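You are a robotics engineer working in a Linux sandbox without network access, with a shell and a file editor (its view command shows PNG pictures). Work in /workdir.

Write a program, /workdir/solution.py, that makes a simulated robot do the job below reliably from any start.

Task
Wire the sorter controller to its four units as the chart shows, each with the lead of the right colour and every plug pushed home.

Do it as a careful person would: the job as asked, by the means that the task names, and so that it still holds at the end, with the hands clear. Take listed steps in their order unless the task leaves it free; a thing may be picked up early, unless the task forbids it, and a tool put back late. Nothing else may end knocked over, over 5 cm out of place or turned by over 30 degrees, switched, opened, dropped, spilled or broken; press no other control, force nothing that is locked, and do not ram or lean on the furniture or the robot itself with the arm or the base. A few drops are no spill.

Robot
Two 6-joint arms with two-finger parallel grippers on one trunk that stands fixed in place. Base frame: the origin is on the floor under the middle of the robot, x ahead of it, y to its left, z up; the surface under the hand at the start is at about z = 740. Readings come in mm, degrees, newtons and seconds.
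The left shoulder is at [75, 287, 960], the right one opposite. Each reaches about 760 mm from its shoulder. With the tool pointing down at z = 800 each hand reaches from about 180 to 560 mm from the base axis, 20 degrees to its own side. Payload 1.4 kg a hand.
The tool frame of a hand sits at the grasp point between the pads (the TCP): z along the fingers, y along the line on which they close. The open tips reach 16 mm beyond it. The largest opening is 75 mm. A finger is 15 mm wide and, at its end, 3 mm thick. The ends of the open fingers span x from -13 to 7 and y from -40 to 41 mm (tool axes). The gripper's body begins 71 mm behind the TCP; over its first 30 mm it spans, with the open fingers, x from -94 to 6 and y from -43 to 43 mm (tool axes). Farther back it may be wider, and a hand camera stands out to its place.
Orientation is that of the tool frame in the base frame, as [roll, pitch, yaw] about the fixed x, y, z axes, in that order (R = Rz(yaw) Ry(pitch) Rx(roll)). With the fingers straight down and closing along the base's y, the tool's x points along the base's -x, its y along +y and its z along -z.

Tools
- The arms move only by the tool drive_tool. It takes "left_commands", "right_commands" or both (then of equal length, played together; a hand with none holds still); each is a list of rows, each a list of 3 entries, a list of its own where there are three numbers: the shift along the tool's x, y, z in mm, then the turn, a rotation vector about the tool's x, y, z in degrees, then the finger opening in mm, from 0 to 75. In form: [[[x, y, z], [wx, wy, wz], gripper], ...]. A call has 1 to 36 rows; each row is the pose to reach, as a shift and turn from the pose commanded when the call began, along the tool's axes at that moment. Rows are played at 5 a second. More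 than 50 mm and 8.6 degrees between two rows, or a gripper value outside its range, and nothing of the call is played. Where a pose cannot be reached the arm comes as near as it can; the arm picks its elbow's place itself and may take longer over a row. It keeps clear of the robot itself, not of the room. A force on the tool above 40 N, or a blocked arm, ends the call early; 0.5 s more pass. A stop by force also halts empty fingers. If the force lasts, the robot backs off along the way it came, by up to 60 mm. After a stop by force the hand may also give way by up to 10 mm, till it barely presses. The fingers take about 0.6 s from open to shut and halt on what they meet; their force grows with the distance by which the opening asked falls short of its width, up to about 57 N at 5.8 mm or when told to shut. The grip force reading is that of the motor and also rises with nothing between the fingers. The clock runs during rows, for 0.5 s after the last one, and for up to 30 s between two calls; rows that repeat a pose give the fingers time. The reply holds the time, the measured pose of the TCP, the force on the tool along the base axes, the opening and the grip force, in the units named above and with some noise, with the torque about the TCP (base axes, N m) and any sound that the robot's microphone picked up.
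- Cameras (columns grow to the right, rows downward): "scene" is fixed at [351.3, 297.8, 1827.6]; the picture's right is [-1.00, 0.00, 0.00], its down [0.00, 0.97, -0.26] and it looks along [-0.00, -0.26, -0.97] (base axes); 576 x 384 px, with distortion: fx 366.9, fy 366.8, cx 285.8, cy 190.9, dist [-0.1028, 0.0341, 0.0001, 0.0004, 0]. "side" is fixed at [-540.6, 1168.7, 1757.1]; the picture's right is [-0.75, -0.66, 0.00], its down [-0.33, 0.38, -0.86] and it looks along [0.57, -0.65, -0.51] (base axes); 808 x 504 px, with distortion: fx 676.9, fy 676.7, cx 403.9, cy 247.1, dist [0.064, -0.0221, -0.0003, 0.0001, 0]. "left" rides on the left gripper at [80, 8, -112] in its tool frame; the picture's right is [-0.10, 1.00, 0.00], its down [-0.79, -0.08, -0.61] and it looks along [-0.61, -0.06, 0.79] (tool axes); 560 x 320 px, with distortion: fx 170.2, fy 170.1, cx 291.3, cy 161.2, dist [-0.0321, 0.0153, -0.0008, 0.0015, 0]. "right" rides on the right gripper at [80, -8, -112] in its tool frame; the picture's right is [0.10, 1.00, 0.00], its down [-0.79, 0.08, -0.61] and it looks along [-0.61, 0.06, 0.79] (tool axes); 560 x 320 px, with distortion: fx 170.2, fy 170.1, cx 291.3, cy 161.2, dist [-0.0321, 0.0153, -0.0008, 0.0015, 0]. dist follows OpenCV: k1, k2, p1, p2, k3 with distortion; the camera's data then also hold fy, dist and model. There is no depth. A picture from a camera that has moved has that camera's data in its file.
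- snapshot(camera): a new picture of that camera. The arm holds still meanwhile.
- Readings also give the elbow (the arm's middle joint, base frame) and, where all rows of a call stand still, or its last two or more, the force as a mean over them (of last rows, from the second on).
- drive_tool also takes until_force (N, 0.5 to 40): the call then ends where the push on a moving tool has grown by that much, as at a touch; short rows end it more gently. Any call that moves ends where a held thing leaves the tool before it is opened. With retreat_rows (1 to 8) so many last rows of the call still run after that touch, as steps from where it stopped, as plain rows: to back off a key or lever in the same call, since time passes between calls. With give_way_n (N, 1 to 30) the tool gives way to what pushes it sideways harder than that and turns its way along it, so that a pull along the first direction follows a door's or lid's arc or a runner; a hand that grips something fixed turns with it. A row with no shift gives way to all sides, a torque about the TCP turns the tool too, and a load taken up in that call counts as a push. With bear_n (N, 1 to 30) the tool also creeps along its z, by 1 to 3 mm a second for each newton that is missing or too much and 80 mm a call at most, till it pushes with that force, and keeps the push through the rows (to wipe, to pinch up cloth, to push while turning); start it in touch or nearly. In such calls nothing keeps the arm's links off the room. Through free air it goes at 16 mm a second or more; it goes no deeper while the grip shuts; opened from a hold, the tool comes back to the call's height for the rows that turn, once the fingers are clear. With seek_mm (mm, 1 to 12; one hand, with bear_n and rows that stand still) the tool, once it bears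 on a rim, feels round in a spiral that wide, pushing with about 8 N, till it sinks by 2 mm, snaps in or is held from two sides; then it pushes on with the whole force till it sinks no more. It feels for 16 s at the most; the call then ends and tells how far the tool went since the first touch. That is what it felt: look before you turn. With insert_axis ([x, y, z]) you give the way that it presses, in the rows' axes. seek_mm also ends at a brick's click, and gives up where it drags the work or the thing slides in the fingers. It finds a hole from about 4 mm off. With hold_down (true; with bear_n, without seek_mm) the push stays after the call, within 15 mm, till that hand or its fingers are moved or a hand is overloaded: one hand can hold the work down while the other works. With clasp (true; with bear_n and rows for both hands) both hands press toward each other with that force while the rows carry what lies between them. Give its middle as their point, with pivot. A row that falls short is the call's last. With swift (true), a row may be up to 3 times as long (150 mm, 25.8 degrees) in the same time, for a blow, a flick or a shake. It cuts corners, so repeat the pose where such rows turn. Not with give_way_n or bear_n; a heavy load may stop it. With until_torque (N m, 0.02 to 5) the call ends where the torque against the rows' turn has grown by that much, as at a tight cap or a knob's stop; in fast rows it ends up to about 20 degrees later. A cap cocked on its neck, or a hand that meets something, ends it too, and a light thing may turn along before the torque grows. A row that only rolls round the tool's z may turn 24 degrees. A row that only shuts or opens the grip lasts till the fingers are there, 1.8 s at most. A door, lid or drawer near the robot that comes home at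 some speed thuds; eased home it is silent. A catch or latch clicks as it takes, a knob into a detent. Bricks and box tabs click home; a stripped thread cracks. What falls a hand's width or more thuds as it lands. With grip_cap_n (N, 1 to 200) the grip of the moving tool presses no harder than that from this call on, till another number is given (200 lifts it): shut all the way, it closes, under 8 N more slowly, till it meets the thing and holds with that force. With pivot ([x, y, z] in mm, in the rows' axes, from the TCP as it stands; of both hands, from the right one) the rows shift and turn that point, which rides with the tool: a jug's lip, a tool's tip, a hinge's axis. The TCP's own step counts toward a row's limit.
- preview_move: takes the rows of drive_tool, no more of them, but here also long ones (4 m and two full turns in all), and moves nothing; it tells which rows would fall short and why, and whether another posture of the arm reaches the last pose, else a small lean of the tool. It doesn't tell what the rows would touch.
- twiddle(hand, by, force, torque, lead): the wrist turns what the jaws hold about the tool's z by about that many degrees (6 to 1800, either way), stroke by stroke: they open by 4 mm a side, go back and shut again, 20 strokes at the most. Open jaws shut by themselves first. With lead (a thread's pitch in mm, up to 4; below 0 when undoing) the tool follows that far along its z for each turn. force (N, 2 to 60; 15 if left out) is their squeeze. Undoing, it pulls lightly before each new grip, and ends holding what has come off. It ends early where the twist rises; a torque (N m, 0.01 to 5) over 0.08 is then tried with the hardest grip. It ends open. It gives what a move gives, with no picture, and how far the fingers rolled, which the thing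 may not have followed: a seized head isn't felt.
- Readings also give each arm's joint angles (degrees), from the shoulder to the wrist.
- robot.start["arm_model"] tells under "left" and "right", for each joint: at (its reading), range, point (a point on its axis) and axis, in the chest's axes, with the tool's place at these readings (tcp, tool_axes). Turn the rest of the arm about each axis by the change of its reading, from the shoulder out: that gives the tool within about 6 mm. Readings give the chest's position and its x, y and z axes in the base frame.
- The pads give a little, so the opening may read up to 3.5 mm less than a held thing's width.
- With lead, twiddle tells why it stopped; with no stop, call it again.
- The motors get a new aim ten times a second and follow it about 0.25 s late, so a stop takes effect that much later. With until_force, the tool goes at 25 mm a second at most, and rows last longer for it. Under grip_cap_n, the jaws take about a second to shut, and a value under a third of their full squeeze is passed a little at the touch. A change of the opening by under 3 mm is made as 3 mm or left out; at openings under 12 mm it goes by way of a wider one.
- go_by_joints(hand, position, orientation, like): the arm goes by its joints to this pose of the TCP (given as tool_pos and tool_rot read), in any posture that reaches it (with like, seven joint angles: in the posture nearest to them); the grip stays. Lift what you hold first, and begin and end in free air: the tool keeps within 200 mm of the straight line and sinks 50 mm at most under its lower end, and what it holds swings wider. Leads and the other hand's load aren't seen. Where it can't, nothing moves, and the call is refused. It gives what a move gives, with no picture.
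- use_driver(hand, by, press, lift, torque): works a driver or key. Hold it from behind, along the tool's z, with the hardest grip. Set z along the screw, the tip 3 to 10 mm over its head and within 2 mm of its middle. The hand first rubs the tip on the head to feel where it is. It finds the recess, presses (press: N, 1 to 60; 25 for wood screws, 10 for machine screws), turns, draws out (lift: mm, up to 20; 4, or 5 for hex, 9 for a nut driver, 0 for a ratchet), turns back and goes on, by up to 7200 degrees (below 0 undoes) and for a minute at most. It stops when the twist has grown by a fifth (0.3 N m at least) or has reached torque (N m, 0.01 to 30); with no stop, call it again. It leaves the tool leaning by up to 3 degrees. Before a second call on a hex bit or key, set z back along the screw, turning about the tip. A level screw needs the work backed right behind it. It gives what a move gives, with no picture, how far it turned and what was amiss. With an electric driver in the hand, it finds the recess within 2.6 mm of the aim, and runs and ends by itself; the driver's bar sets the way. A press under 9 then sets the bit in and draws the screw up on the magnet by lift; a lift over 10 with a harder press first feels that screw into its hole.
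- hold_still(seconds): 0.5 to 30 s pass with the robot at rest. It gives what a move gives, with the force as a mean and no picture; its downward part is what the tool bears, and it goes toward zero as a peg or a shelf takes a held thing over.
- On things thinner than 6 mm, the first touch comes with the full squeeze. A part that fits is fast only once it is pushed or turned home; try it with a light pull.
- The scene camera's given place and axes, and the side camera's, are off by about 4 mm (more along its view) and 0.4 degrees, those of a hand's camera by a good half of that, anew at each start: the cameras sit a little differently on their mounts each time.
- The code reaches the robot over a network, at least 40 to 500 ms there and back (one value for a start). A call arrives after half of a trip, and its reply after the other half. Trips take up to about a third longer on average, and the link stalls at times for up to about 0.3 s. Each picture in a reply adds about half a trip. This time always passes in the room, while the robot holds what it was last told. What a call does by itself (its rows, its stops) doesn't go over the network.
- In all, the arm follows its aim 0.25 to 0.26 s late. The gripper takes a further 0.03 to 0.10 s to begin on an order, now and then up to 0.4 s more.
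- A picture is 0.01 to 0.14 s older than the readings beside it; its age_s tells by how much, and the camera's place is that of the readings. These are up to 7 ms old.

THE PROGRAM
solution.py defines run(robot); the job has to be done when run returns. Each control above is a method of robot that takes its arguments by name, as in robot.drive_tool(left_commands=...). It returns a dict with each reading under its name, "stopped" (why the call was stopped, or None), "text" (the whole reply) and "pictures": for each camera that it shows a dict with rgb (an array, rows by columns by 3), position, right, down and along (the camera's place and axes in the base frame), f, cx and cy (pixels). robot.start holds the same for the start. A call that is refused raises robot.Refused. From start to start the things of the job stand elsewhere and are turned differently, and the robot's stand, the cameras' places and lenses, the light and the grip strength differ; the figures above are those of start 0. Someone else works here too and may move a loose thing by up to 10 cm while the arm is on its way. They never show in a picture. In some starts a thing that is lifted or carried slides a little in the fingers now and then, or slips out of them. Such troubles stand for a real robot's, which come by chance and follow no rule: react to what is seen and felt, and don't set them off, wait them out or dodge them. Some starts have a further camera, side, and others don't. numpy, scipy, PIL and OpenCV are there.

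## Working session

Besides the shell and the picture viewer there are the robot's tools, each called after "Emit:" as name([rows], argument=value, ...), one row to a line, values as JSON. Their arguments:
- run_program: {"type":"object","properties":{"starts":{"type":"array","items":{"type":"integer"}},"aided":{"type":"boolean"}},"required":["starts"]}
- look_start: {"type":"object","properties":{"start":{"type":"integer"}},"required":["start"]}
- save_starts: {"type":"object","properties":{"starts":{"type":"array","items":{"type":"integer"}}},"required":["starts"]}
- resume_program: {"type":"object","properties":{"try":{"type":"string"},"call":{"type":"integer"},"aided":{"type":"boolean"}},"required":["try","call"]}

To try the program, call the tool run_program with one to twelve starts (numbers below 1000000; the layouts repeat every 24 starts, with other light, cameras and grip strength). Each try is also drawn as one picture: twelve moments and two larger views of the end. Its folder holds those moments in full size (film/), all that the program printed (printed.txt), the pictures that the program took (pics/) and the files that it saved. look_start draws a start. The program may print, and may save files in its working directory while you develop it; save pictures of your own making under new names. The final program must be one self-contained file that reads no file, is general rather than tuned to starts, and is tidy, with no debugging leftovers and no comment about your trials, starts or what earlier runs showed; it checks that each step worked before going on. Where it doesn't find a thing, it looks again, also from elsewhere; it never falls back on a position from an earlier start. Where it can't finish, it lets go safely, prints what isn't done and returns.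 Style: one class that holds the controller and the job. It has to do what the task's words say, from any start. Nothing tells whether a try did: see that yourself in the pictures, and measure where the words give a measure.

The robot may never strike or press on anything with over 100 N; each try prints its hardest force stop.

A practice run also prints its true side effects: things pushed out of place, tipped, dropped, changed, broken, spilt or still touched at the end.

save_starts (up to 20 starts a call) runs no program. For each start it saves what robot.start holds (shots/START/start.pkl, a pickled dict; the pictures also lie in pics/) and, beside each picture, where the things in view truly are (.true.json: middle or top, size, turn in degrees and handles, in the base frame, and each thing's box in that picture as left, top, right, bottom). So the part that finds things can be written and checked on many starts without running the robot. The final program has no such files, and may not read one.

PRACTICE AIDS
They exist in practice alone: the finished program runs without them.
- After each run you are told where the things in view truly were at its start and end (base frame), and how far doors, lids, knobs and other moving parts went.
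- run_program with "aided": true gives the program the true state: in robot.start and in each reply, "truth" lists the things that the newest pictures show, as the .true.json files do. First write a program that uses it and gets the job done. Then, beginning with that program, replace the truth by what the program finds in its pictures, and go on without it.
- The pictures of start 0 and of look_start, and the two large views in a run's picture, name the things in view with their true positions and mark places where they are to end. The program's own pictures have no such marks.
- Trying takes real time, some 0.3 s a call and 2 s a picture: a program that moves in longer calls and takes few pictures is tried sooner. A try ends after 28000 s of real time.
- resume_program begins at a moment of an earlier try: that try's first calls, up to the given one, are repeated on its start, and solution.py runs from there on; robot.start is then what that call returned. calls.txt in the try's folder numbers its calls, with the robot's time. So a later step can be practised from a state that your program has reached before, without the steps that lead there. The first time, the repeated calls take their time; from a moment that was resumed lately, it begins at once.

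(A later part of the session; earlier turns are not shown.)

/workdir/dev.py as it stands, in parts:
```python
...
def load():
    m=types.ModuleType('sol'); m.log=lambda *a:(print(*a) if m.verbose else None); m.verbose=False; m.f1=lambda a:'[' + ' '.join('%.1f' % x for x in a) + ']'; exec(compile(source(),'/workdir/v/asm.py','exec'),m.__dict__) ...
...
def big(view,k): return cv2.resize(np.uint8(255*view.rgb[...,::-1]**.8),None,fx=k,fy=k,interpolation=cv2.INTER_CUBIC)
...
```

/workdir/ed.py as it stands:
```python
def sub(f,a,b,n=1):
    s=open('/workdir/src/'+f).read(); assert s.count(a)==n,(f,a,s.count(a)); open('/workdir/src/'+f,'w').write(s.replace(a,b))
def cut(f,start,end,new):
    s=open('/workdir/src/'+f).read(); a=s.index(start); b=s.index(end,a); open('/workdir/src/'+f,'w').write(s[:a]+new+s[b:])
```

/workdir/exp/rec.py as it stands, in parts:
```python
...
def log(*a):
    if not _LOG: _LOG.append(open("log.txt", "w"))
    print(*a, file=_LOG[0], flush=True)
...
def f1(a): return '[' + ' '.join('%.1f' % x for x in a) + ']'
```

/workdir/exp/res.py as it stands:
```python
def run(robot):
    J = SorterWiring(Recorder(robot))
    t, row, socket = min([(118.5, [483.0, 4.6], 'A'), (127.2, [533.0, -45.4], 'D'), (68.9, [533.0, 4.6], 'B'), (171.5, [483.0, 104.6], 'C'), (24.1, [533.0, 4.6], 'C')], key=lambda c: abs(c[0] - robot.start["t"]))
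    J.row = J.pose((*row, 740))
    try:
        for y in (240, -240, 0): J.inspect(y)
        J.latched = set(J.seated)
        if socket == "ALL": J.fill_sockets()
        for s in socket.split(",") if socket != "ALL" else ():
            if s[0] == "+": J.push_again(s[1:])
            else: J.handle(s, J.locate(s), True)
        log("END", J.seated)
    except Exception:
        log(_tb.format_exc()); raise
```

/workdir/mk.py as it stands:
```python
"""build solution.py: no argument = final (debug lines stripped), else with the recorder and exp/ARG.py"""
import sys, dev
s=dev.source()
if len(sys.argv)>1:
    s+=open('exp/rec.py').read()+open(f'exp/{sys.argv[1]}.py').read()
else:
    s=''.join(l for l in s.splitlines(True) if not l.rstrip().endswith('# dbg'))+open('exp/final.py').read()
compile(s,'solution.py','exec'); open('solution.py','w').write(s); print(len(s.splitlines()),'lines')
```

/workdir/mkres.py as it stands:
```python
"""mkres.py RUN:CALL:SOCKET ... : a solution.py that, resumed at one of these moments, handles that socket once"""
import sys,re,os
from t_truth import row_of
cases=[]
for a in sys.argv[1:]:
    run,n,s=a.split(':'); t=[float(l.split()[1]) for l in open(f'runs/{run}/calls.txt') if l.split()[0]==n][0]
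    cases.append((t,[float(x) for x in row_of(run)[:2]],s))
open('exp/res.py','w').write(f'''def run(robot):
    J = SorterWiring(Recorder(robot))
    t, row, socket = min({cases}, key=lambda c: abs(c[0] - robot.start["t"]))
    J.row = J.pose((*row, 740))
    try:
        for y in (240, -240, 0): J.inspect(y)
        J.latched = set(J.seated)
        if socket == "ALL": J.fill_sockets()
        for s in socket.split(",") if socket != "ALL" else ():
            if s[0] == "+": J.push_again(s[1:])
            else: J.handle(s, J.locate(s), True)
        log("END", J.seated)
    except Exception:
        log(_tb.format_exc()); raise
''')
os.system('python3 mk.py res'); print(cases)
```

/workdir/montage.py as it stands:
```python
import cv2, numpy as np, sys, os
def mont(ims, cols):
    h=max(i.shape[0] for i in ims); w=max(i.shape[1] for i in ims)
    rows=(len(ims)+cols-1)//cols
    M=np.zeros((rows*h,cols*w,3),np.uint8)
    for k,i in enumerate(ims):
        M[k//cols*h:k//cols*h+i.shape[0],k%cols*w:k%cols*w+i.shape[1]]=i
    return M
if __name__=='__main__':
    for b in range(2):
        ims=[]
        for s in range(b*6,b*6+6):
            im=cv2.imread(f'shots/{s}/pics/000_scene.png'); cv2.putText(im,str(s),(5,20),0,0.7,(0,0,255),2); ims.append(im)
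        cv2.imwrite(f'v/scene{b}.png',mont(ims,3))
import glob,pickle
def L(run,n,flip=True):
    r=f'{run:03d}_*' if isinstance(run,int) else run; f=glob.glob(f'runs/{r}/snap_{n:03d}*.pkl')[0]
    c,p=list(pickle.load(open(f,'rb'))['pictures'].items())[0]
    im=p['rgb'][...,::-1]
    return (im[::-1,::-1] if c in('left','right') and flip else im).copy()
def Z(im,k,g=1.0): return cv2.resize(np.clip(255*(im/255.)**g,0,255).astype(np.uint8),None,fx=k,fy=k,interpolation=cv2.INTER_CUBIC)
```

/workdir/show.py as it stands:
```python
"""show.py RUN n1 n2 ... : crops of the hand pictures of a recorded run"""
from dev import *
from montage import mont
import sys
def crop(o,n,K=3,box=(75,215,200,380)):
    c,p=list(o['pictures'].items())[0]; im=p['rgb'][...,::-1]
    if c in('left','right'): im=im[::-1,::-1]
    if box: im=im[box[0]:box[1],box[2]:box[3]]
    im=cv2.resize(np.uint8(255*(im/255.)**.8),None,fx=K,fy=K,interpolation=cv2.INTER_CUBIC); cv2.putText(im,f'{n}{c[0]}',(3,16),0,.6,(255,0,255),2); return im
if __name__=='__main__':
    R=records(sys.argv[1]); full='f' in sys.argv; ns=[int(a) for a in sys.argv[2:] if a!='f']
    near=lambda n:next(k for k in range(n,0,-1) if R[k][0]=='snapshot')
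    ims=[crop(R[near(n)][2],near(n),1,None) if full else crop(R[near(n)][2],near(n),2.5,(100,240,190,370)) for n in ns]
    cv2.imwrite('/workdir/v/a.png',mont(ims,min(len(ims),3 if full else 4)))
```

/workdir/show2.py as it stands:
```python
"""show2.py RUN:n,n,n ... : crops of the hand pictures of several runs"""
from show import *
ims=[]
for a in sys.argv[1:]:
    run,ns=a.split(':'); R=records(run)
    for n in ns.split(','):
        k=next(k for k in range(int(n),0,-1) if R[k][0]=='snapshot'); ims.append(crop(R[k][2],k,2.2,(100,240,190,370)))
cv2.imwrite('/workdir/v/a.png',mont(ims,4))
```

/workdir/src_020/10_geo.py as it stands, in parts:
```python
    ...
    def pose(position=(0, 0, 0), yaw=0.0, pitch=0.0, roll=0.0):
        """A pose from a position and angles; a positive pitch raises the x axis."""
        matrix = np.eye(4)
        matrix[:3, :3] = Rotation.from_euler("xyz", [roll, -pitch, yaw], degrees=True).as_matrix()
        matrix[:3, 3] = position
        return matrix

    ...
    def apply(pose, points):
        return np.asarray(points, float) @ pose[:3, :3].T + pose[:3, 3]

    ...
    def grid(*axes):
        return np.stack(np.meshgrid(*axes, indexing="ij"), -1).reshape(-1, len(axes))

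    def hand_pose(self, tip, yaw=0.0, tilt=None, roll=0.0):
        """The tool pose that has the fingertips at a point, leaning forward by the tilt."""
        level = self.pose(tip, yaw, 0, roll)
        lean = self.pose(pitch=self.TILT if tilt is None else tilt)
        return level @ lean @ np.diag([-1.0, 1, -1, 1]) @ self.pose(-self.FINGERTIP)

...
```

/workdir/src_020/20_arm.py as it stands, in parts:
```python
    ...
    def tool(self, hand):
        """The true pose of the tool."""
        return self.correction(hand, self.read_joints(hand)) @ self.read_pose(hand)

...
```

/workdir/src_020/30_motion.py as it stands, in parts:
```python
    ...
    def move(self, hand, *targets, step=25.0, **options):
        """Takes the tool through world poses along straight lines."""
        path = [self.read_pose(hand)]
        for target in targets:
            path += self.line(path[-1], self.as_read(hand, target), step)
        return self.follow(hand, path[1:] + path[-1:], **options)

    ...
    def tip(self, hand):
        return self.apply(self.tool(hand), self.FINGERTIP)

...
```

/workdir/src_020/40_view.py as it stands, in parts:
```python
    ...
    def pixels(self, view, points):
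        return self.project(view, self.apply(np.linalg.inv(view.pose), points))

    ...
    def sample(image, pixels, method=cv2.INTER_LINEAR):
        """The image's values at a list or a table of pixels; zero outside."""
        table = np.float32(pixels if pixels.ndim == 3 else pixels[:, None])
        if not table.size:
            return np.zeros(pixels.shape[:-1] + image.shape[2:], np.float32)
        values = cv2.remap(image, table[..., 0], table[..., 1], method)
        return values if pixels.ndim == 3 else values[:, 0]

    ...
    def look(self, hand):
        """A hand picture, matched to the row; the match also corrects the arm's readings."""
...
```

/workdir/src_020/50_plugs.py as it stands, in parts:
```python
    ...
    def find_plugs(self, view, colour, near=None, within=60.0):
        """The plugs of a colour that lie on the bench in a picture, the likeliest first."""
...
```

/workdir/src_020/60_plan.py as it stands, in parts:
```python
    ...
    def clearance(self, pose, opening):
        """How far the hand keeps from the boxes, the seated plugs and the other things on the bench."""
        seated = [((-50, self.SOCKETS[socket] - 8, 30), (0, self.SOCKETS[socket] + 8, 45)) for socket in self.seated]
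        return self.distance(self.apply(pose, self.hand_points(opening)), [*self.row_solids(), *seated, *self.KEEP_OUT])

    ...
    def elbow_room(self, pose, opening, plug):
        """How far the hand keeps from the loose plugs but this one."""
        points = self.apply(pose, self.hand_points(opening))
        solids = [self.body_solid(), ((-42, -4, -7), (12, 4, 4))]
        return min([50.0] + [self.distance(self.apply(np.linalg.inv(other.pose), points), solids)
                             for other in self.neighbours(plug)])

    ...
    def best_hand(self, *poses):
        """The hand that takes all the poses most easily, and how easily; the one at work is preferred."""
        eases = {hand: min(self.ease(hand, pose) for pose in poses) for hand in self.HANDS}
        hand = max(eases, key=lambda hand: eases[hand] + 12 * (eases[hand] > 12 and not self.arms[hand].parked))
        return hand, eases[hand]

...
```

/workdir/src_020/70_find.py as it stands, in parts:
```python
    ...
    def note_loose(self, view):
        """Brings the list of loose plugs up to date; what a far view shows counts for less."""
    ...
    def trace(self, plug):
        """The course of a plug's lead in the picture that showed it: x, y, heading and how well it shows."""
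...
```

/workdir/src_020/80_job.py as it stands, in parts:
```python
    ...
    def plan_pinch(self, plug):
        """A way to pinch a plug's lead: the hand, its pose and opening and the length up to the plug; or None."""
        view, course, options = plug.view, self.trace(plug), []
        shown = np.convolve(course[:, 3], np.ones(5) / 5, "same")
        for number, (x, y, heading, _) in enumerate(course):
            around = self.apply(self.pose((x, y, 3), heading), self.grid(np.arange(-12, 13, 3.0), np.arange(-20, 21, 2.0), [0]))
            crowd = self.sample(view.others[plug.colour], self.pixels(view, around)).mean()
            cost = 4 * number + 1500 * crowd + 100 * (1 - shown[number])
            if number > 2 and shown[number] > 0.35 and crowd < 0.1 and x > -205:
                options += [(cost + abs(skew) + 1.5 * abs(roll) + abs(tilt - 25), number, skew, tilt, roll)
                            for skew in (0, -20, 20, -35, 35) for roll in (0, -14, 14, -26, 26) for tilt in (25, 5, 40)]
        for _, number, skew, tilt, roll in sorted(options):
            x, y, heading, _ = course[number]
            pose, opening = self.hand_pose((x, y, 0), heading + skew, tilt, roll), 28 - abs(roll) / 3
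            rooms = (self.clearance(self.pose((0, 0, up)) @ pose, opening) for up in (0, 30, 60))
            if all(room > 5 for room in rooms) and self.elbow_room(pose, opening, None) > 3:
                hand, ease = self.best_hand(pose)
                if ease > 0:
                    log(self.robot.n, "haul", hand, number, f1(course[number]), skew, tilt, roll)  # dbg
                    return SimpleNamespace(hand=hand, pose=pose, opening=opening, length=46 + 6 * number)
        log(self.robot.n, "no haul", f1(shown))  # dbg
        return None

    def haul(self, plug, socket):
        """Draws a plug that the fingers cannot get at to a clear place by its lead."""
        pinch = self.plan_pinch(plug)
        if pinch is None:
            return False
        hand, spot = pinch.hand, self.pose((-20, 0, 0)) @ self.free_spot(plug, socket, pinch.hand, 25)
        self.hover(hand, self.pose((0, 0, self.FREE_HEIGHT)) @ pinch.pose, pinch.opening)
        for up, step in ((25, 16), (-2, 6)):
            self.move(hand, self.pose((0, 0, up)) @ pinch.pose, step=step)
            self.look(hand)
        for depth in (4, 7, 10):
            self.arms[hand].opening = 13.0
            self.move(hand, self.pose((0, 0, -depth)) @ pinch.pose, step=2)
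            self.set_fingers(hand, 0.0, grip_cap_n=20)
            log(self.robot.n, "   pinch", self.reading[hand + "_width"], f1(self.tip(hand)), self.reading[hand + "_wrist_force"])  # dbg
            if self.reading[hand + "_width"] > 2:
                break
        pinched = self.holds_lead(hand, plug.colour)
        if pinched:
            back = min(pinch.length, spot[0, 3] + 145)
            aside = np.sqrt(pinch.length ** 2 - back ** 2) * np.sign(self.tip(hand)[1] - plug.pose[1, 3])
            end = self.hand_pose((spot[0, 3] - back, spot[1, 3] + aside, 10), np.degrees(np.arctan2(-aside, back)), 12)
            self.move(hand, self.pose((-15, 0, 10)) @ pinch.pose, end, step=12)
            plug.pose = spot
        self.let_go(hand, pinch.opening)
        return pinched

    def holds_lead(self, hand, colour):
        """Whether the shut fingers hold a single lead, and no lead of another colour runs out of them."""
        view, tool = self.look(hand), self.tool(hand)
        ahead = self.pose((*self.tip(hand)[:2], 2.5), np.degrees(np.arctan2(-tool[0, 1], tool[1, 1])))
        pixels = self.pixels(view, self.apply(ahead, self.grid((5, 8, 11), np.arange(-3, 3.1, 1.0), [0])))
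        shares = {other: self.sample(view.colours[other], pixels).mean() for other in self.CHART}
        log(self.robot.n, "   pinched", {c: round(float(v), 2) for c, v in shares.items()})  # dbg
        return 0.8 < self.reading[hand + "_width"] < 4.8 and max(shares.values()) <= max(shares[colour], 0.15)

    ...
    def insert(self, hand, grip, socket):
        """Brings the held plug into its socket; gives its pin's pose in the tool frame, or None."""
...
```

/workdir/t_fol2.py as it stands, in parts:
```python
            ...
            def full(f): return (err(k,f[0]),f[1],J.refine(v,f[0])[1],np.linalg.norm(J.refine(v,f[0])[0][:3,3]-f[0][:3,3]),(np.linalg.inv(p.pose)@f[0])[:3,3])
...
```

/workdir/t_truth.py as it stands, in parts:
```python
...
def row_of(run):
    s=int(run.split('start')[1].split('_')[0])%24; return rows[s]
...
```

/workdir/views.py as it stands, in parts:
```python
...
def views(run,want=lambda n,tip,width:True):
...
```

View /workdir/v/a.png

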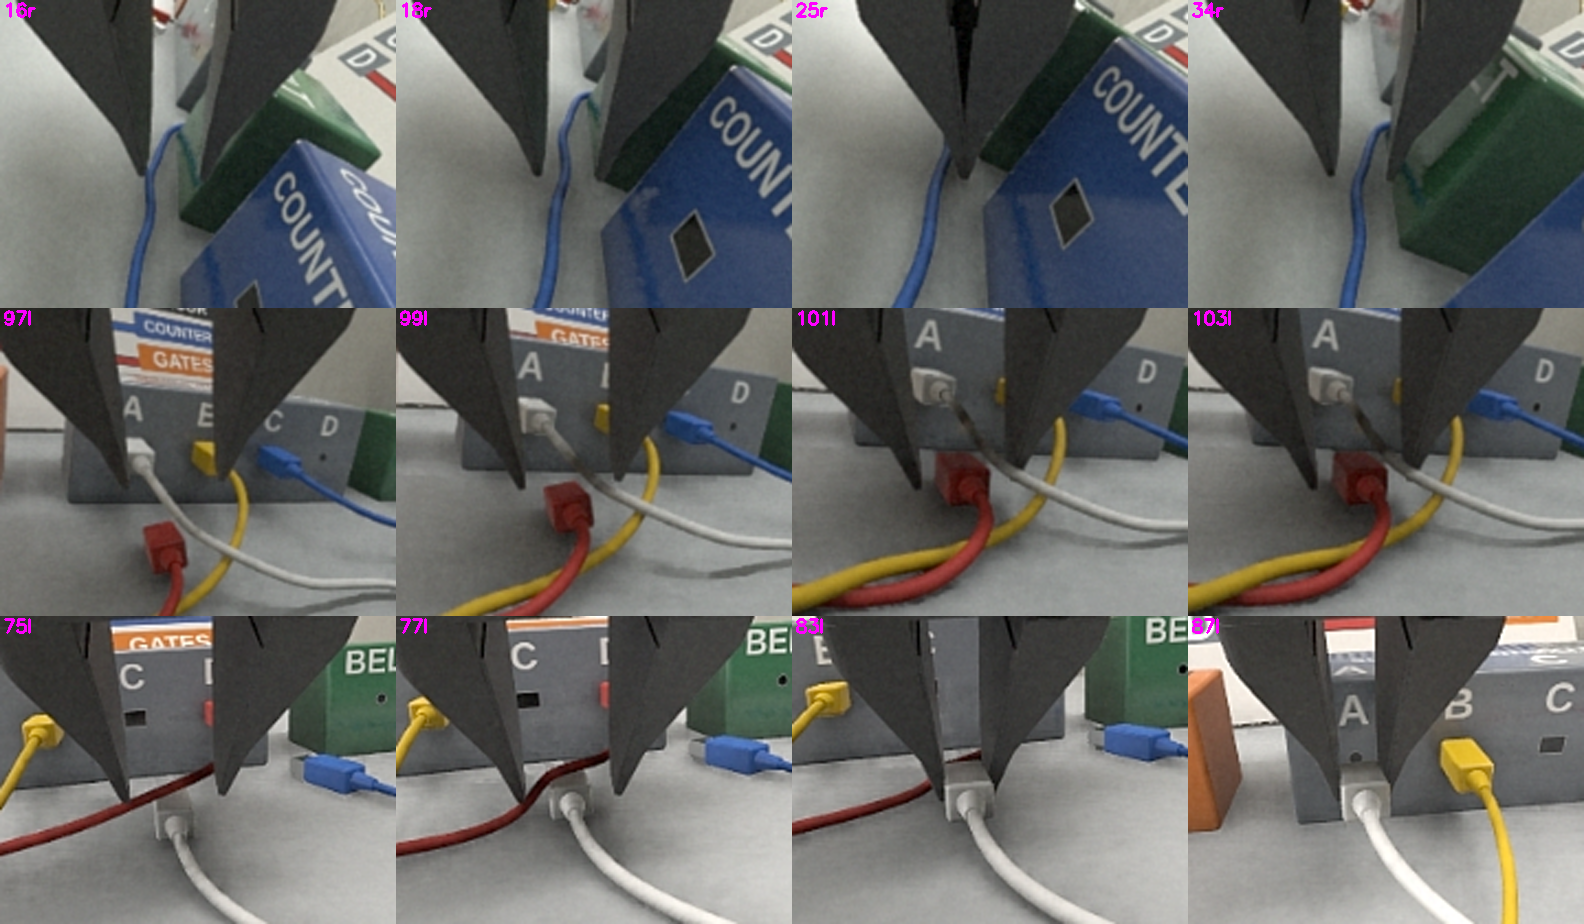

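```bash
cd /workdir && awk '$1>=196 && $1<=215' runs/031_start39/log.txt | cut -c1-190; awk '$1>=201 && $1<=222' runs/031_start46/log.txt | cut -c1-190; awk '$1>=75 && $1<=80' runs/031_start28/log.txt | cut -c1-250; cat t_stop.py; python3 show2.py 031_start39:198,201,203,206 031_start46:203,206,208,211 031_start28:77,79,96,119
```

```text
196    seat GATES 0.4 0.86 1.00 row 0.76
198 view left [-174.6 423.6 113.4] 0.78 w2.1(-34,-351,-22,0) y*2.1(-106,417,10,0)
198 == connect SENSOR 312.0
198 pick {'hand': 'left', 'tilt': 38, 'slant': 0, 'opening': 34, 'aside': 0, 'roll': 0, 'crossed': np.False_} 0.00
201    follow 0.71 [-106.6 417.4 6.6][11.3 0.1 -0.8]0.71 [-106.5 417.5 6.6][11.4 0.1 0.3]0.60 1.97
203    follow 0.77 [-105.6 419.9 6.8][12.9 1.8 -1.1]0.91 [-106.5 420.2 7.2][14.0 2.6 0.8]0.93 2.11
204    STOP stopped in row 7 (left hand): the force on the tool passed its limit at 40 N (the readings are from after the stop); the commanded pose is now the measured one
205    miss [-0.8 1.8 2.2] [-1.3, -0.5, 1.6]
206    shut 15.0 59.2
207    grip [-0.4 0.1 0.7] [-0.1 1.3 -0.0] 0.58 tip [-22.1 -1.2 -4.5] row 0.80
207    suits [7.9 33.3 92.8]
209    grip [-0.3 0.0 -0.0] [0.0 1.7 -0.0] 0.74 tip [-22.0 -1.6 -3.8] row 0.67
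209    suits [6.5 34.0 91.6]
212    trim [0.4 0.9 0.1]
213    feel 0 [1.2 0.0 0.2] [7.3 9.1 4.8]
203 view right [-173.9 -338.7 113.0] 0.85 w1.8(6,-404,17,0) b*2.0(-78,-324,-18,0)
203 == connect COUNTER 313.8
203 pick {'hand': 'right', 'tilt': 38, 'slant': 1, 'opening': 34, 'aside': 0, 'roll': 0, 'crossed': np.False_} 0.00
206    follow 0.91 [-78.4 -326.4 6.9][-20.3 -0.2 -0.1]0.92 [-78.2 -326.6 6.8][-20.4 -0.1 -0.1]0.92 1.97
208    follow 0.76 [-78.2 -327.0 7.0][-21.2 0.2 -0.7]0.90 [-78.2 -327.0 7.1][-21.3 0.5 -1.1]0.90 1.86
210    miss [4.8 0.6 3.8] [-2.2, 0.7, 2.9]
212    miss [3.3 0.4 2.7] [-1.1, 0.8, 2.8]
214    miss [3.4 0.4 2.6] [-0.2, -0.5, 2.5]
215    STOP stopped in row 2 (right hand): the force on the tool passed its limit at 40 N (the readings are from after the stop); the commanded pose is now the measured one
216    shut 15.3 50.7
217    grip [0.1 -0.0 1.3] [0.2 -1.3 0.1] 0.82 tip [-16.1 0.2 -3.8] row 0.89
217    suits [5.6 34.0 87.0]
219    grip [0.2 -0.1 0.2] [0.0 -12.7 0.1] 0.63 tip [-15.0 0.3 -7.5] row 0.65
219    suits [8.1 16.3 99.7]
219 put down [-28.0 -290.0 7.9] 54
75    seat B -0.1 0.85 1.00 row 0.85
75    seat C 0.3 0.75 1.00 row 0.85
77 view right [-103.6 58.1 111.6] 0.86 w1.9(-28,-430,0,0) w1.6(-101,-36,4,0) y1.9(18,401,-6,0) b1.9(5,-374,12,0) r*2.0(-16,59,13,0) r2.1(-134,340,18,0)
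77 == connect D 123.1
77 no haul [0.3 0.3 0.3 0.1 0.0 0.0 0.0 0.0 0.0 0.0 0.0 0.0 0.0 0.0 0.0 0.0 0.0 0.0 0.0 0.0 0.0 0.0 0.0 0.0 0.0 0.0]
79 view right [-101.4 60.1 112.8] 0.85 w1.9(-28,-430,0,0) w1.6(-101,-36,4,0) y1.9(18,401,-6,0) b1.9(5,-374,12,0) r*1.9(-15,58,11,0) r2.1(-134,340,18,0)
79 == connect D 126.0
79 == unplug B 126.0
from dev import *
import sys,re
from scipy.spatial.transform import Rotation as Ro
out=[]
for run in sorted(os.path.basename(d) for p in sys.argv[1:] for d in glob.glob(f'runs/{p}')):
    f=open(f'runs/{run}/rec.pkl','rb'); R=[]
    while True:
        try: R.append(pickle.load(f))
        except EOFError: break
    L=open(f'runs/{run}/log.txt').read().splitlines()
    for l in L:
        w=l.split()
        if len(w)>2 and w[1]=='push' and w[2].isdigit():
            n=int(w[0]); name,kw,o=R[n]
            if name!='drive_tool': continue
            k=[k for k in kw if k.endswith('commands')][0]; rows=kw[k]; h=k[:-9]
            sh=np.array([np.linalg.norm(r[0]) for r in rows]); tu=np.array([np.linalg.norm(r[1]) for r in rows])
            m=re.search(r'row (\d+)',o['stopped'] or '')
            out.append((int(w[2]),bool(o['stopped']),run[4:],n,len(rows),m and m[1],sh.round().astype(int).tolist(),tu.round().astype(int).tolist(),round(o['t']-[r for r in R[:n] if not isinstance(r[2],str) and 't' in r[2]][-1][2]['t'],1),'snap' in str(o.get('heard'))))
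for o in sorted(out,key=lambda o:o[:2]):
    if o[0]>22 or o[1]: print(*o)
print(len([o for o in out if o[0]==22]))
for o in [o for o in out if o[0]==22][:4]: print(*o)
```

View /workdir/v/a.png

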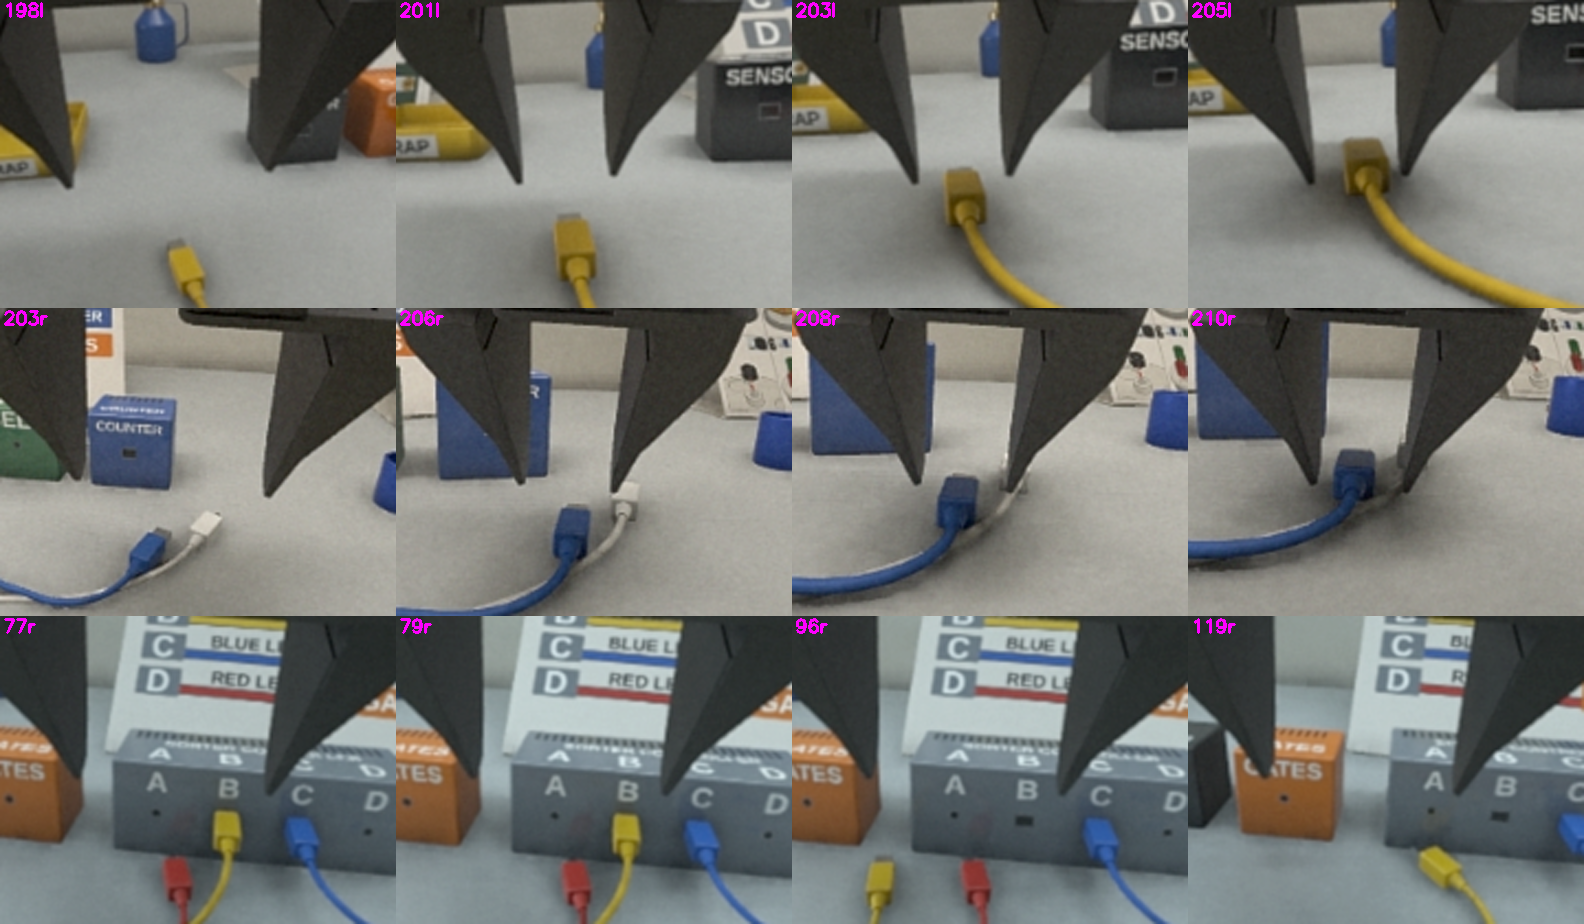

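```bash
cd /workdir && cat t_haul.py; cat dev.py | head -60; cat show.py | head -40
```

```text
from views import *
import sys,time
m.verbose=True
for run,ns in (('016_start5',(13,15)),('013_start0',range(5,22))):
  for J,v in views(run,lambda n,t,w:n in ns and t[2]>100):
    J.row=S.pose((row_of(run)[0],row_of(run)[1],740))
    J.note_loose(v)
    for p in J.loose['blue']:
        if p.view is v and p.pose[0,3]>12 and abs(p.pose[1,3])<300:
            t0=time.time(); print(run,v.n,p.pose[:2,3]); J.plan_pinch(p); print('%.1fs'%(time.time()-t0)); print(J.trace(p)[:,:3].round().astype(int).tolist())
"""offline helpers: assemble the class, replay saved pictures"""
import glob, pickle, types, numpy as np, cv2, os
np.set_printoptions(precision=2,suppress=True,linewidth=200)
def source(parts=None):
    return ''.join(open(f).read() for f in sorted(glob.glob('/workdir/src/*.py')))
def load():
    m=types.ModuleType('sol'); m.log=lambda *a:(print(*a) if m.verbose else None); m.verbose=False; m.f1=lambda a:'[' + ' '.join('%.1f' % x for x in a) + ']'; exec(compile(source(),'/workdir/v/asm.py','exec'),m.__dict__); open('/workdir/v/asm.py','w').write(source()); return m
class Fake:
    def __init__(s,start): s.start=start; s.next=None
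    n=0
    def note(s,*a): pass
    def snapshot(s,camera): return s.next
def draw(J,view,edges,pose,im,k,col=(0,255,0)):
    e=edges(np.linalg.inv(pose)[:3,3],1.5); uv=J.project(view,J.apply(pose,e[:,:3]))
    for a in uv:
        if a[0]>-999: cv2.circle(im,tuple(np.int32(((a+.5)*k-.5)*8)),7,col,-1,cv2.LINE_AA,3)
def big(view,k): return cv2.resize(np.uint8(255*view.rgb[...,::-1]**.8),None,fx=k,fy=k,interpolation=cv2.INTER_CUBIC)
def records(run):
    f=open(glob.glob(f'/workdir/runs/{run}/rec.pkl')[0],'rb'); out=[]
    while True:
        try: out.append(pickle.load(f))
        except EOFError: return [r for r in out if not isinstance(r[2],str)]
class Replay:
    class Refused(Exception): pass
    class Ended(BaseException): pass
    def __init__(s,run): s.rec=records(run); s.start=s.rec[0][2]; s.n=0
    def note(s,*a): pass
    def __getattr__(s,name):
        def call(**kw):
            s.n+=1
            if s.n>=len(s.rec) or s.rec[s.n][0]!=name: raise s.Ended(f'{s.n} {name}')
            o=s.rec[s.n][2]
            if isinstance(o,str): raise s.Refused(o)
            return o
        return call
def replay_views(m,run,upto=10**9):
    """runs look() over every hand picture of a recorded run"""
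    R=records(run); f=Fake(R[0][2]); J=m.SorterWiring(f); out={}
    for n,(name,kw,o) in enumerate(R[:upto+1]):
        if n==0 or isinstance(o,str): continue
        if name=='snapshot':
            f.next=o
            if kw['camera']=='scene': J.row,_=J.find_row('scene')
            elif kw['camera'] in J.HANDS: out[n]=J.look(kw['camera']); out[n].tool=J.tool(kw['camera']); out[n].reading=J.reading
        elif 't' in o: J.reading=o
    return J,out
def zoom(J,v,P,K=8,size=(300,220),extra=()):
    im=big(v,K); 
    raw=im.copy(); draw(J,v,J.plug_edges,np.linalg.inv(v.pose)@P,im,K)
    for pts in extra:
        for a in J.pixels(v,J.apply(P,pts)): cv2.circle(im,tuple(np.int32((a+.5)*K)),2,(255,0,255),-1)
    c=np.int32(J.pixels(v,J.apply(P,[(-14,0,0)]))[0]*K); c=np.clip(c,size,[560*K-size[0],320*K-size[1]])
    return [i[c[1]-size[1]:c[1]+size[1],c[0]-size[0]:c[0]+size[0]][::-1,::-1] for i in (raw,im)]
"""show.py RUN n1 n2 ... : crops of the hand pictures of a recorded run"""
from dev import *
from montage import mont
import sys
def crop(o,n,K=3,box=(75,215,200,380)):
    c,p=list(o['pictures'].items())[0]; im=p['rgb'][...,::-1]
    if c in('left','right'): im=im[::-1,::-1]
    if box: im=im[box[0]:box[1],box[2]:box[3]]
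    im=cv2.resize(np.uint8(255*(im/255.)**.8),None,fx=K,fy=K,interpolation=cv2.INTER_CUBIC); cv2.putText(im,f'{n}{c[0]}',(3,16),0,.6,(255,0,255),2); return im
if __name__=='__main__':
    R=records(sys.argv[1]); full='f' in sys.argv; ns=[int(a) for a in sys.argv[2:] if a!='f']
    near=lambda n:next(k for k in range(n,0,-1) if R[k][0]=='snapshot')
    ims=[crop(R[near(n)][2],near(n),1,None) if full else crop(R[near(n)][2],near(n),2.5,(100,240,190,370)) for n in ns]
    cv2.imwrite('/workdir/v/a.png',mont(ims,min(len(ims),3 if full else 4)))
```

```bash
cd /workdir && cat views.py; cat > t_tr.py <<'E'
from views import *
import sys
from montage import mont
ims=[]
for a in sys.argv[1:]:
  run,n,c=a.split(':'); n=int(n)
  for J,v in views(run,lambda k,t,w:k==n):
    J.row=S.pose((row_of(run)[0],row_of(run)[1],740))
    im=big(v,2)
    for p in J.find_plugs(v,c):
        co=J.trace(p); print(p.pose[:2,3],co[:,3].round(1))
        for a in J.pixels(v,np.c_[co[:,:2],np.full(len(co),3)]): cv2.circle(im,tuple(np.int32(a*2)),2,(0,255,0),-1)
    ims+=[im[::-1,::-1].copy(),cv2.resize(np.uint8(255*np.dstack([v.colours[c]]*3)),None,fx=2,fy=2)[::-1,::-1].copy()]
cv2.imwrite('v/a.png',mont([i[200:,200:900] for i in ims],2))
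E
python3 t_tr.py 031_start28:77:red
```

```text
"""hand views of recorded runs with the camera poses that the program found, and the truth"""
from dev import *
from t_truth import plugs,row_of
from montage import mont
m=load(); S=m.SorterWiring
def notes(run):
    f=open(f'runs/{run}/notes.pkl','rb'); out=[]
    while True:
        try: out.append(pickle.load(f))
        except EOFError: return out
def views(run,want=lambda n,tip,width:True):
    R=records(run); row=row_of(run); f=Fake(R[0][2]); J=S(f); looks={n:v for n,t,v in notes(run) if t=='look'}; known={}
    for n,(name,kw,o) in enumerate(R):
        if isinstance(o,str): continue
        if name!='snapshot' and 't' in o: J.reading=o
        if n in looks:
            P,T,agree,placed,seated=looks[n][:5]; h=kw['camera']
            if not want(n,S.apply(T,S.FINGERTIP),J.reading[h+'_width']): continue
            f.next=o; v=J.hand_view(h); v.pose=P; v.tool=T; J.seated=dict.fromkeys(seated,0.); v.placed=placed
            v.match=types.SimpleNamespace(agree=agree); v.n=n; v.hand=h; v.width=J.reading[h+'_width']
            J.sort_colours(v,J.bench_mask(v)); J.mark_white(v); J.mark_crossings(v)
            v.truth=[(c,S.pose(p,a,t)) for c,p,a,t in plugs(o,row)]
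            yield J,v
def runs(*pats): return sorted(os.path.basename(d) for p in pats for d in glob.glob(f'runs/{p}*'))
[-16.08  59.39] [1.  0.7 0.  0.  0.  0.  0.  0.  0.  0.  0.  0.  0.  0.  0.  0.  0.  0.  0.  0.  0.  0.  0.  0.  0.  0. ]
```

View /workdir/v/a.png

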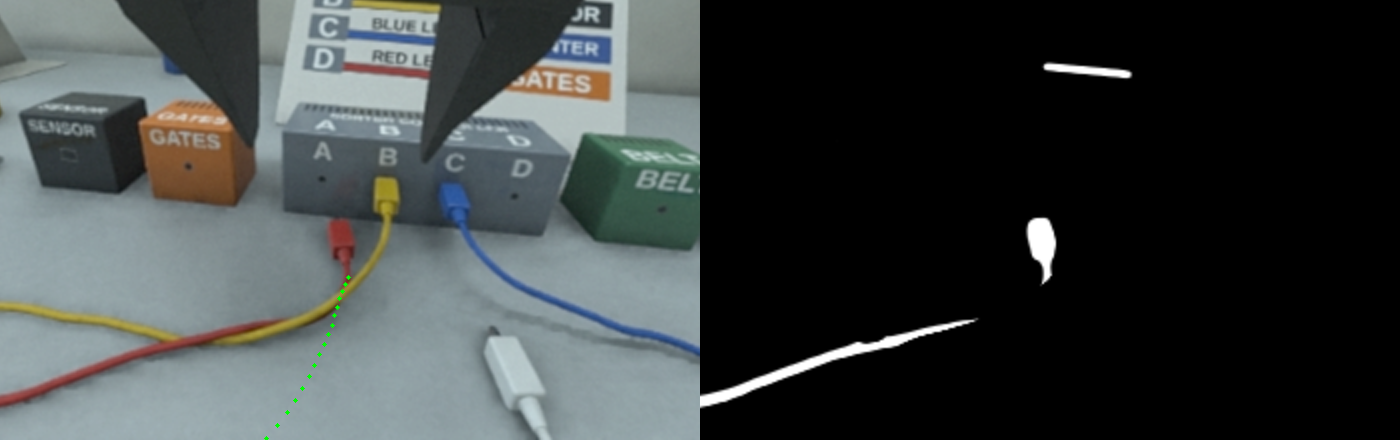

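```bash
cd /workdir && python3 - <<'E'
from ed import *
sub('80_job.py','''                    return SimpleNamespace(hand=hand, pose=pose, opening=opening, length=46 + 6 * number)
''','''                    return SimpleNamespace(hand=hand, pose=pose, opening=opening, heading=heading, roll=roll,
                                           length=46 + 6 * number)
''')
sub('80_job.py','''    def haul(self, plug, socket):''','''    def centre_pinch(self, pinch, colour, within):
        """Looks, and shifts a pinch sideways onto the lead; a rolled hand gets it nearer to the lower finger."""
        view, offsets = self.look(pinch.hand), np.arange(-within, within + 0.1, 0.5)
        place = self.pose(self.apply(pinch.pose, self.FINGERTIP), pinch.heading)
        points = self.apply(place, self.grid((-6, -3, 0), offsets, [2.5]))
        shown = self.sample(view.colours[colour], self.pixels(view, points)).reshape(3, -1).mean(0)
        shown = np.convolve(shown, np.bartlett(15) / 7, "same")
        best = np.argmax(shown - 0.008 * np.abs(offsets))
        pose = self.pose(place[:3, 1] * (offsets[best] + 0.08 * pinch.roll)) @ pinch.pose
        log(self.robot.n, "   centre", offsets[best], "%.2f %.1f" % (shown[best], self.clearance(pose, pinch.opening)))  # dbg
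        if shown[best] > 0.3 and self.clearance(pose, pinch.opening) > 2:
            pinch.pose = pose

    def haul(self, plug, socket):''')
sub('80_job.py','''        for up, step in ((25, 16), (-2, 6)):
            self.move(hand, self.pose((0, 0, up)) @ pinch.pose, step=step)
            self.look(hand)
''','''        for up, step, within in ((25, 16, 24), (-2, 6, 9)):
            self.move(hand, self.pose((0, 0, up)) @ pinch.pose, step=step)
            self.centre_pinch(pinch, plug.colour, within)
''')
E
python3 - <<'E'
import sys; sys.path.insert(0,'/workdir')
from dev import *
m=load(); S=m.SorterWiring; J=S.__new__(S)
P=J.hand_pose((0,0,0),0,25,-26)
for s in (1,-1): print(J.apply(P,(7,s*10,16)))
E
```

```text
[ 0.    8.99 -4.38]
[ 0.   -8.99  4.38]
```

```bash
cd /workdir && python3 mkres.py 031_start53:13:C 031_start34:286:SENSOR 025_start29:13:C
```

```text
1613 lines
[(24.6, [533.0, 4.6], 'C'), (480.1, [483.0, 4.6], 'SENSOR'), (24.1, [533.0, 4.6], 'C')]
```

Emit:
resume_program(try="031_start53", call=13, aided=true)

```text
start 53: the program ran to its end; ended at 74 s after 26 calls; force stops 0; side effects: none; picture: runs/032_start53/film.png
truly, at the start (base frame, mm): yellow lead middle [457.0, 245.0, 743.0]; yellow plug middle [589.0, 415.0, 747.0], turned -103.0 degrees; yellow plug middle [498.0, 43.0, 747.0], turned -97.0 degrees; red lead middle [408.0, 224.0, 744.0]; red plug middle [416.0, 380.0, 747.0], turned -72.0 degrees; red plug middle [513.0, 101.0, 747.0], turned -76.0 degrees; white lead middle [314.0, -193.0, 727.0]; white plug middle [396.0, 2.0, 748.0], turned -87.0 degrees; white plug middle [400.0, -387.0, 747.0], turned -92.0 degrees; blue lead middle [519.0, -259.0, 743.0]; blue plug middle [602.0, -125.0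, 747.0], turned -99.0 degrees; blue plug middle [564.0, -412.0, 747.0], turned -98.0 degrees
truly, at the end (base frame, mm): yellow lead middle [457.0, 245.0, 743.0]; yellow plug middle [589.0, 415.0, 747.0], turned -103.0 degrees; yellow plug middle [498.0, 43.0, 747.0], turned -97.0 degrees; red lead middle [408.0, 224.0, 744.0]; red plug middle [416.0, 380.0, 747.0], turned -72.0 degrees; red plug middle [513.0, 101.0, 747.0], turned -76.0 degrees; white lead middle [314.0, -193.0, 727.0]; white plug middle [396.0, 2.0, 748.0], turned -87.0 degrees; white plug middle [400.0, -387.0, 747.0], turned -92.0 degrees; blue lead middle [523.0, -257.0, 743.0]; blue plug middle [603.0, -124.0, 747.0], turned -101.0 degrees; blue plug middle [564.0, -412.0, 747.0], turned -100.0 degrees; wiring chart middle [800.0, -93.0, 873.0], turned -83.0 degrees; sorting cup middle [543.0, -535.0, 762.0], turned -90.0 degrees; scrap tray middle [608.0, 580.0, 755.0], turned -90.0 degrees; hand wheel middle [418.0, 785.0, 748.0], turned -90.0 degrees
```

Emit:
resume_program(try="031_start34", call=286, aided=true)

```text
start 34: the program ran to its end; ended at 524 s after 25 calls; force stops 0; side effects: none; picture: runs/033_start34/film.png
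truly, at the start (base frame, mm): yellow lead middle [331.0, 230.0, 744.0]; yellow plug middle [404.0, 431.0, 747.0], turned -85.0 degrees; yellow plug middle [435.0, 43.0, 747.0], turned -87.0 degrees; red lead middle [330.0, 236.0, 744.0]; red plug middle [407.0, 376.0, 747.0], turned -94.0 degrees; red plug middle [376.0, 84.0, 748.0], turned -97.0 degrees; white lead middle [399.0, -204.0, 743.0]; white plug middle [450.0, 4.0, 747.0], turned -80.0 degrees; white plug middle [520.0, -380.0, 747.0], turned -80.0 degrees; blue lead middle [369.0, -274.0, 744.0]; blue plug middle [436.0, -131.0, 747.0], turned -92.0 degrees; blue plug middle [431.0, -420.0, 747.0], turned -91.0 degrees
truly, at the end (base frame, mm): yellow lead middle [390.0, 142.0, 762.0]; yellow plug middle [485.0, 343.0, 748.0], turned -56.0 degrees; yellow plug middle [475.0, 29.0, 778.0], turned -89.0 degrees; red lead middle [395.0, 62.0, 764.0]; red plug middle [474.0, 190.0, 778.0], turned -90.0 degrees; red plug middle [474.0, -70.0, 778.0], turned -90.0 degrees; white lead middle [356.0, -65.0, 762.0]; white plug middle [474.0, 80.0, 778.0], turned -90.0 degrees; white plug middle [473.0, -180.0, 778.0], turned -90.0 degrees; blue lead middle [403.0, -154.0, 761.0]; blue plug middle [475.0, -20.0, 778.0], turned -90.0 degrees; blue plug middle [475.0, -285.0, 778.0], turned -90.0 degrees; bearing ball middle [397.0, -613.0, 761.0], turned -90.0 degrees; sorting cup middle [493.0, -535.0, 762.0], turned -90.0 degrees; bearing ball middle [439.0, -613.0, 761.0], turned -90.0 degrees; bearing ball middle [397.0, -655.0, 761.0], turned -90.0 degrees
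```

```bash
cd /workdir && for r in runs/032* runs/033*; do echo $r; grep -v "view\|seat" $r/log.txt | cut -c1-150; done
```

```text
runs/032_start53
12 == connect C 44.7
12 haul right 17 [-15.2 -207.2 87.5 0.9] -20 40 -26
15    centre 0.0 0.93 3.0
17    centre 2.0 0.96 2.9
19    pinch 0.0 [-5.6 -207.2 2.2] [-1.6, -0.3, 3.8]
21    pinch 0.0 [-6.0 -207.8 1.6] [-1.2, 0.8, 4.7]
23    pinch 0.0 [-5.6 -207.2 1.0] [-4.3, -1.2, 6.9]
24    pinched {'white': 0.0, 'yellow': 0.0, 'blue': 0.26, 'red': 0.0}
END {}
runs/033_start34
11 == connect SENSOR 501.3
11 haul left 3 [-25.4 288.8 78.5 1.0] 0 25 -14
14    centre 21.0 0.96 14.4
16    centre 0.0 0.00 14.4
18    pinch 0.0 [-44.1 293.0 -1.7] [-2.2, 0.0, 7.2]
20    pinch 0.0 [-40.4 292.6 -1.5] [-1.7, -1.1, 5.0]
22    pinch 0.0 [-37.2 292.3 -1.7] [-2.6, -1.0, 7.3]
23    pinched {'white': 0.0, 'yellow': 0.0, 'blue': 0.0, 'red': 0.0}
END {'GATES': np.float64(-0.3209520575318062), 'BELT': np.float64(0.17275915232117328), 'COUNTER': np.float64(-0.1645767673378951), 'A': np.float64(0.
```

```bash
cd /workdir && python3 show2.py 032_start53:15,17,24,12 033_start34:14,16,23,11
```

```text
(no output)
```

View /workdir/v/a.png

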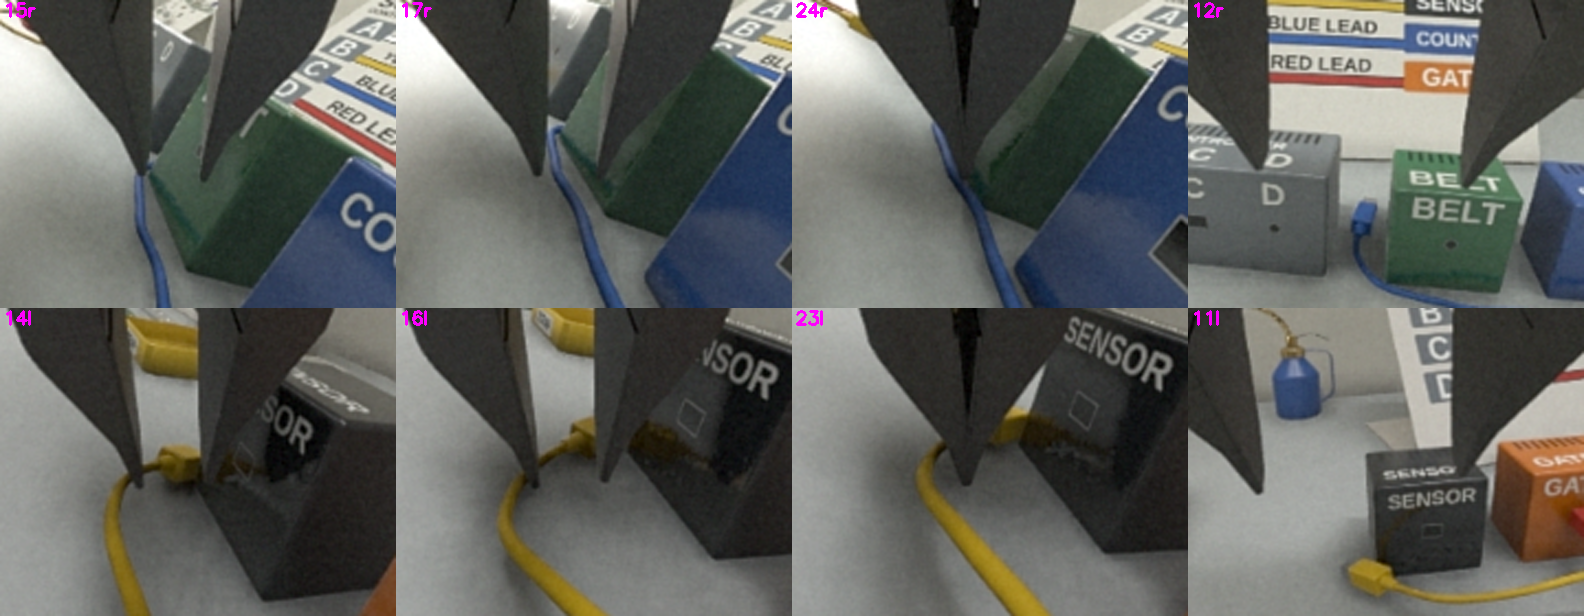

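```bash
cd /workdir && python3 - <<'E'
from ed import *
cut('80_job.py','''                options += [(cost + abs(skew)''','''    def haul(self, plug, socket):''','''                options += [(cost + penalty, number, *way) for penalty, way in zip(penalties, ways)]
        for _, number, skew, tilt, roll, opening in sorted(options):
            x, y, heading, _ = course[number]
            pose = self.hand_pose((x, y, 0), heading + skew, tilt, roll)
            rooms = (self.clearance(self.pose((0, 0, up)) @ pose, opening) for up in (0, 30, 60))
            if all(room > 5 for room in rooms) and self.elbow_room(pose, opening, None) > 3:
                hand, ease = self.best_hand(pose)
                if ease > 0:
                    log(self.robot.n, "haul", hand, number, f1(course[number]), skew, tilt, roll, opening)  # dbg
                    return SimpleNamespace(hand=hand, pose=pose, opening=opening, length=46 + 6 * number)
        log(self.robot.n, "no haul", f1(shown))  # dbg
        return None

    def aim_pinch(self, pinch, plug):
        """Moves a pinch along the first line of sight until it meets the lead in a second picture."""
        view, seen = self.look(pinch.hand), self.apply(pinch.pose, self.FINGERTIP) + (0, 0, 2.5)
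        sight = plug.view.pose[:3, 3] - seen
        shifts = np.outer(np.arange(-8, 40, 0.5), sight / sight[2])
        shown = self.sample(view.colours[plug.colour], self.pixels(view, seen + shifts))
        shown = np.convolve(shown, np.bartlett(13) / 6, "same")
        x, y, z = shifts[np.argmax(shown - 0.008 * np.abs(shifts[:, 2]))]
        pose = self.pose((x, y, max(0, z - 8))) @ pinch.pose
        log(self.robot.n, "   aim", f1((x, y, z)), "%.2f %.1f" % (shown.max(), self.clearance(pose, pinch.opening)))  # dbg
        if self.clearance(pose, pinch.opening) > 2 and self.ease(pinch.hand, pose) > -5:
            pinch.pose = pose

''')
sub('80_job.py','''        shown = np.convolve(course[:, 3], np.ones(5) / 5, "same")
''','''        shown = np.convolve(course[:, 3], np.ones(5) / 5, "same")
        ways = self.grid((0, -20, 20, -35, 35, -50, 50), (25, 5, 40), (0, -12, 12, -24, 24), (28, 21, 16))
        penalties = np.abs(ways - (0, 25, 0, 28)) @ (1, 1, 5, 2)
''')
sub('80_job.py','''        for up, step, within in ((25, 16, 24), (-2, 6, 9)):
            self.move(hand, self.pose((0, 0, up)) @ pinch.pose, step=step)
            self.centre_pinch(pinch, plug.colour, within)
        for depth in (4, 7, 10):
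''','''        self.move(hand, self.pose((0, 0, 45)) @ pinch.pose, step=16)
        self.aim_pinch(pinch, plug)
        for up, step in ((18, 10), (0, 4)):
            self.move(hand, self.pose((0, 0, up)) @ pinch.pose, step=step)
            self.look(hand)
        for depth in (3, 5, 8):
''')
sub('80_job.py','''        ahead = self.pose((*self.tip(hand)[:2], 2.5), np.degrees(np.arctan2(-tool[0, 1], tool[1, 1])))
''','''        x, y, z = self.tip(hand)
        ahead = self.pose((x, y, max(z, 0) + 2.5), np.degrees(np.arctan2(-tool[0, 1], tool[1, 1])))
''')
E
cat > t_haul.py <<'E'
from views import *
import sys,time
m.verbose=True
for run,ns,c in (('016_start5',(13,15),'blue'),('013_start0',range(5,22),'blue'),('031_start53',(13,29),'blue'),('032_start53',(12,),'blue'),('031_start34',(286,334),'yellow')):
  for J,v in views(run,lambda n,t,w:n in ns and t[2]>100):
    J.row=S.pose((row_of(run)[0],row_of(run)[1],740))
    J.note_loose(v)
    for p in J.loose[c]:
        if p.view is v and p.pose[0,3]>0 and abs(p.pose[1,3])<350:
            t0=time.time(); print(run,v.n,p.pose[:2,3]); J.plan_pinch(p); print('%.1fs'%(time.time()-t0))
E
python3 t_haul.py
```

```text
016_start5 13 [  74.44 -131.33]
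0 haul right 22 [-15.6 -237.4 84.1 1.0] -20 40 -12 21
6.1s
016_start5 15 [  74.83 -130.43]
0 haul right 16 [-15.5 -200.8 80.3 1.0] 0 25 -24 16
6.5s
013_start0 11 [  53.23 -126.47]
0 haul right 5 [-18.6 -125.9 31.8 0.6] 0 40 0 16
0.2s
031_start53 13 [  74.46 -131.39]
0 haul right 15 [-14.8 -194.9 78.9 1.0] 0 25 -24 16
6.7s
031_start53 29 [  74.73 -130.8 ]
0 haul right 17 [-16.4 -206.2 88.1 1.0] -20 40 -12 16
5.4s
032_start53 12 [  74.46 -130.52]
0 haul right 16 [-14.9 -201.2 82.5 1.0] 0 25 -24 16
6.7s
031_start34 286 [  5.55 342.96]
0 haul left 3 [-25.5 288.2 78.4 1.0] 0 25 -12 28
0.3s
031_start34 334 [  9.37 343.13]
0 haul left 3 [-37.9 302.4 64.0 1.0] 0 40 0 28
0.1s
```

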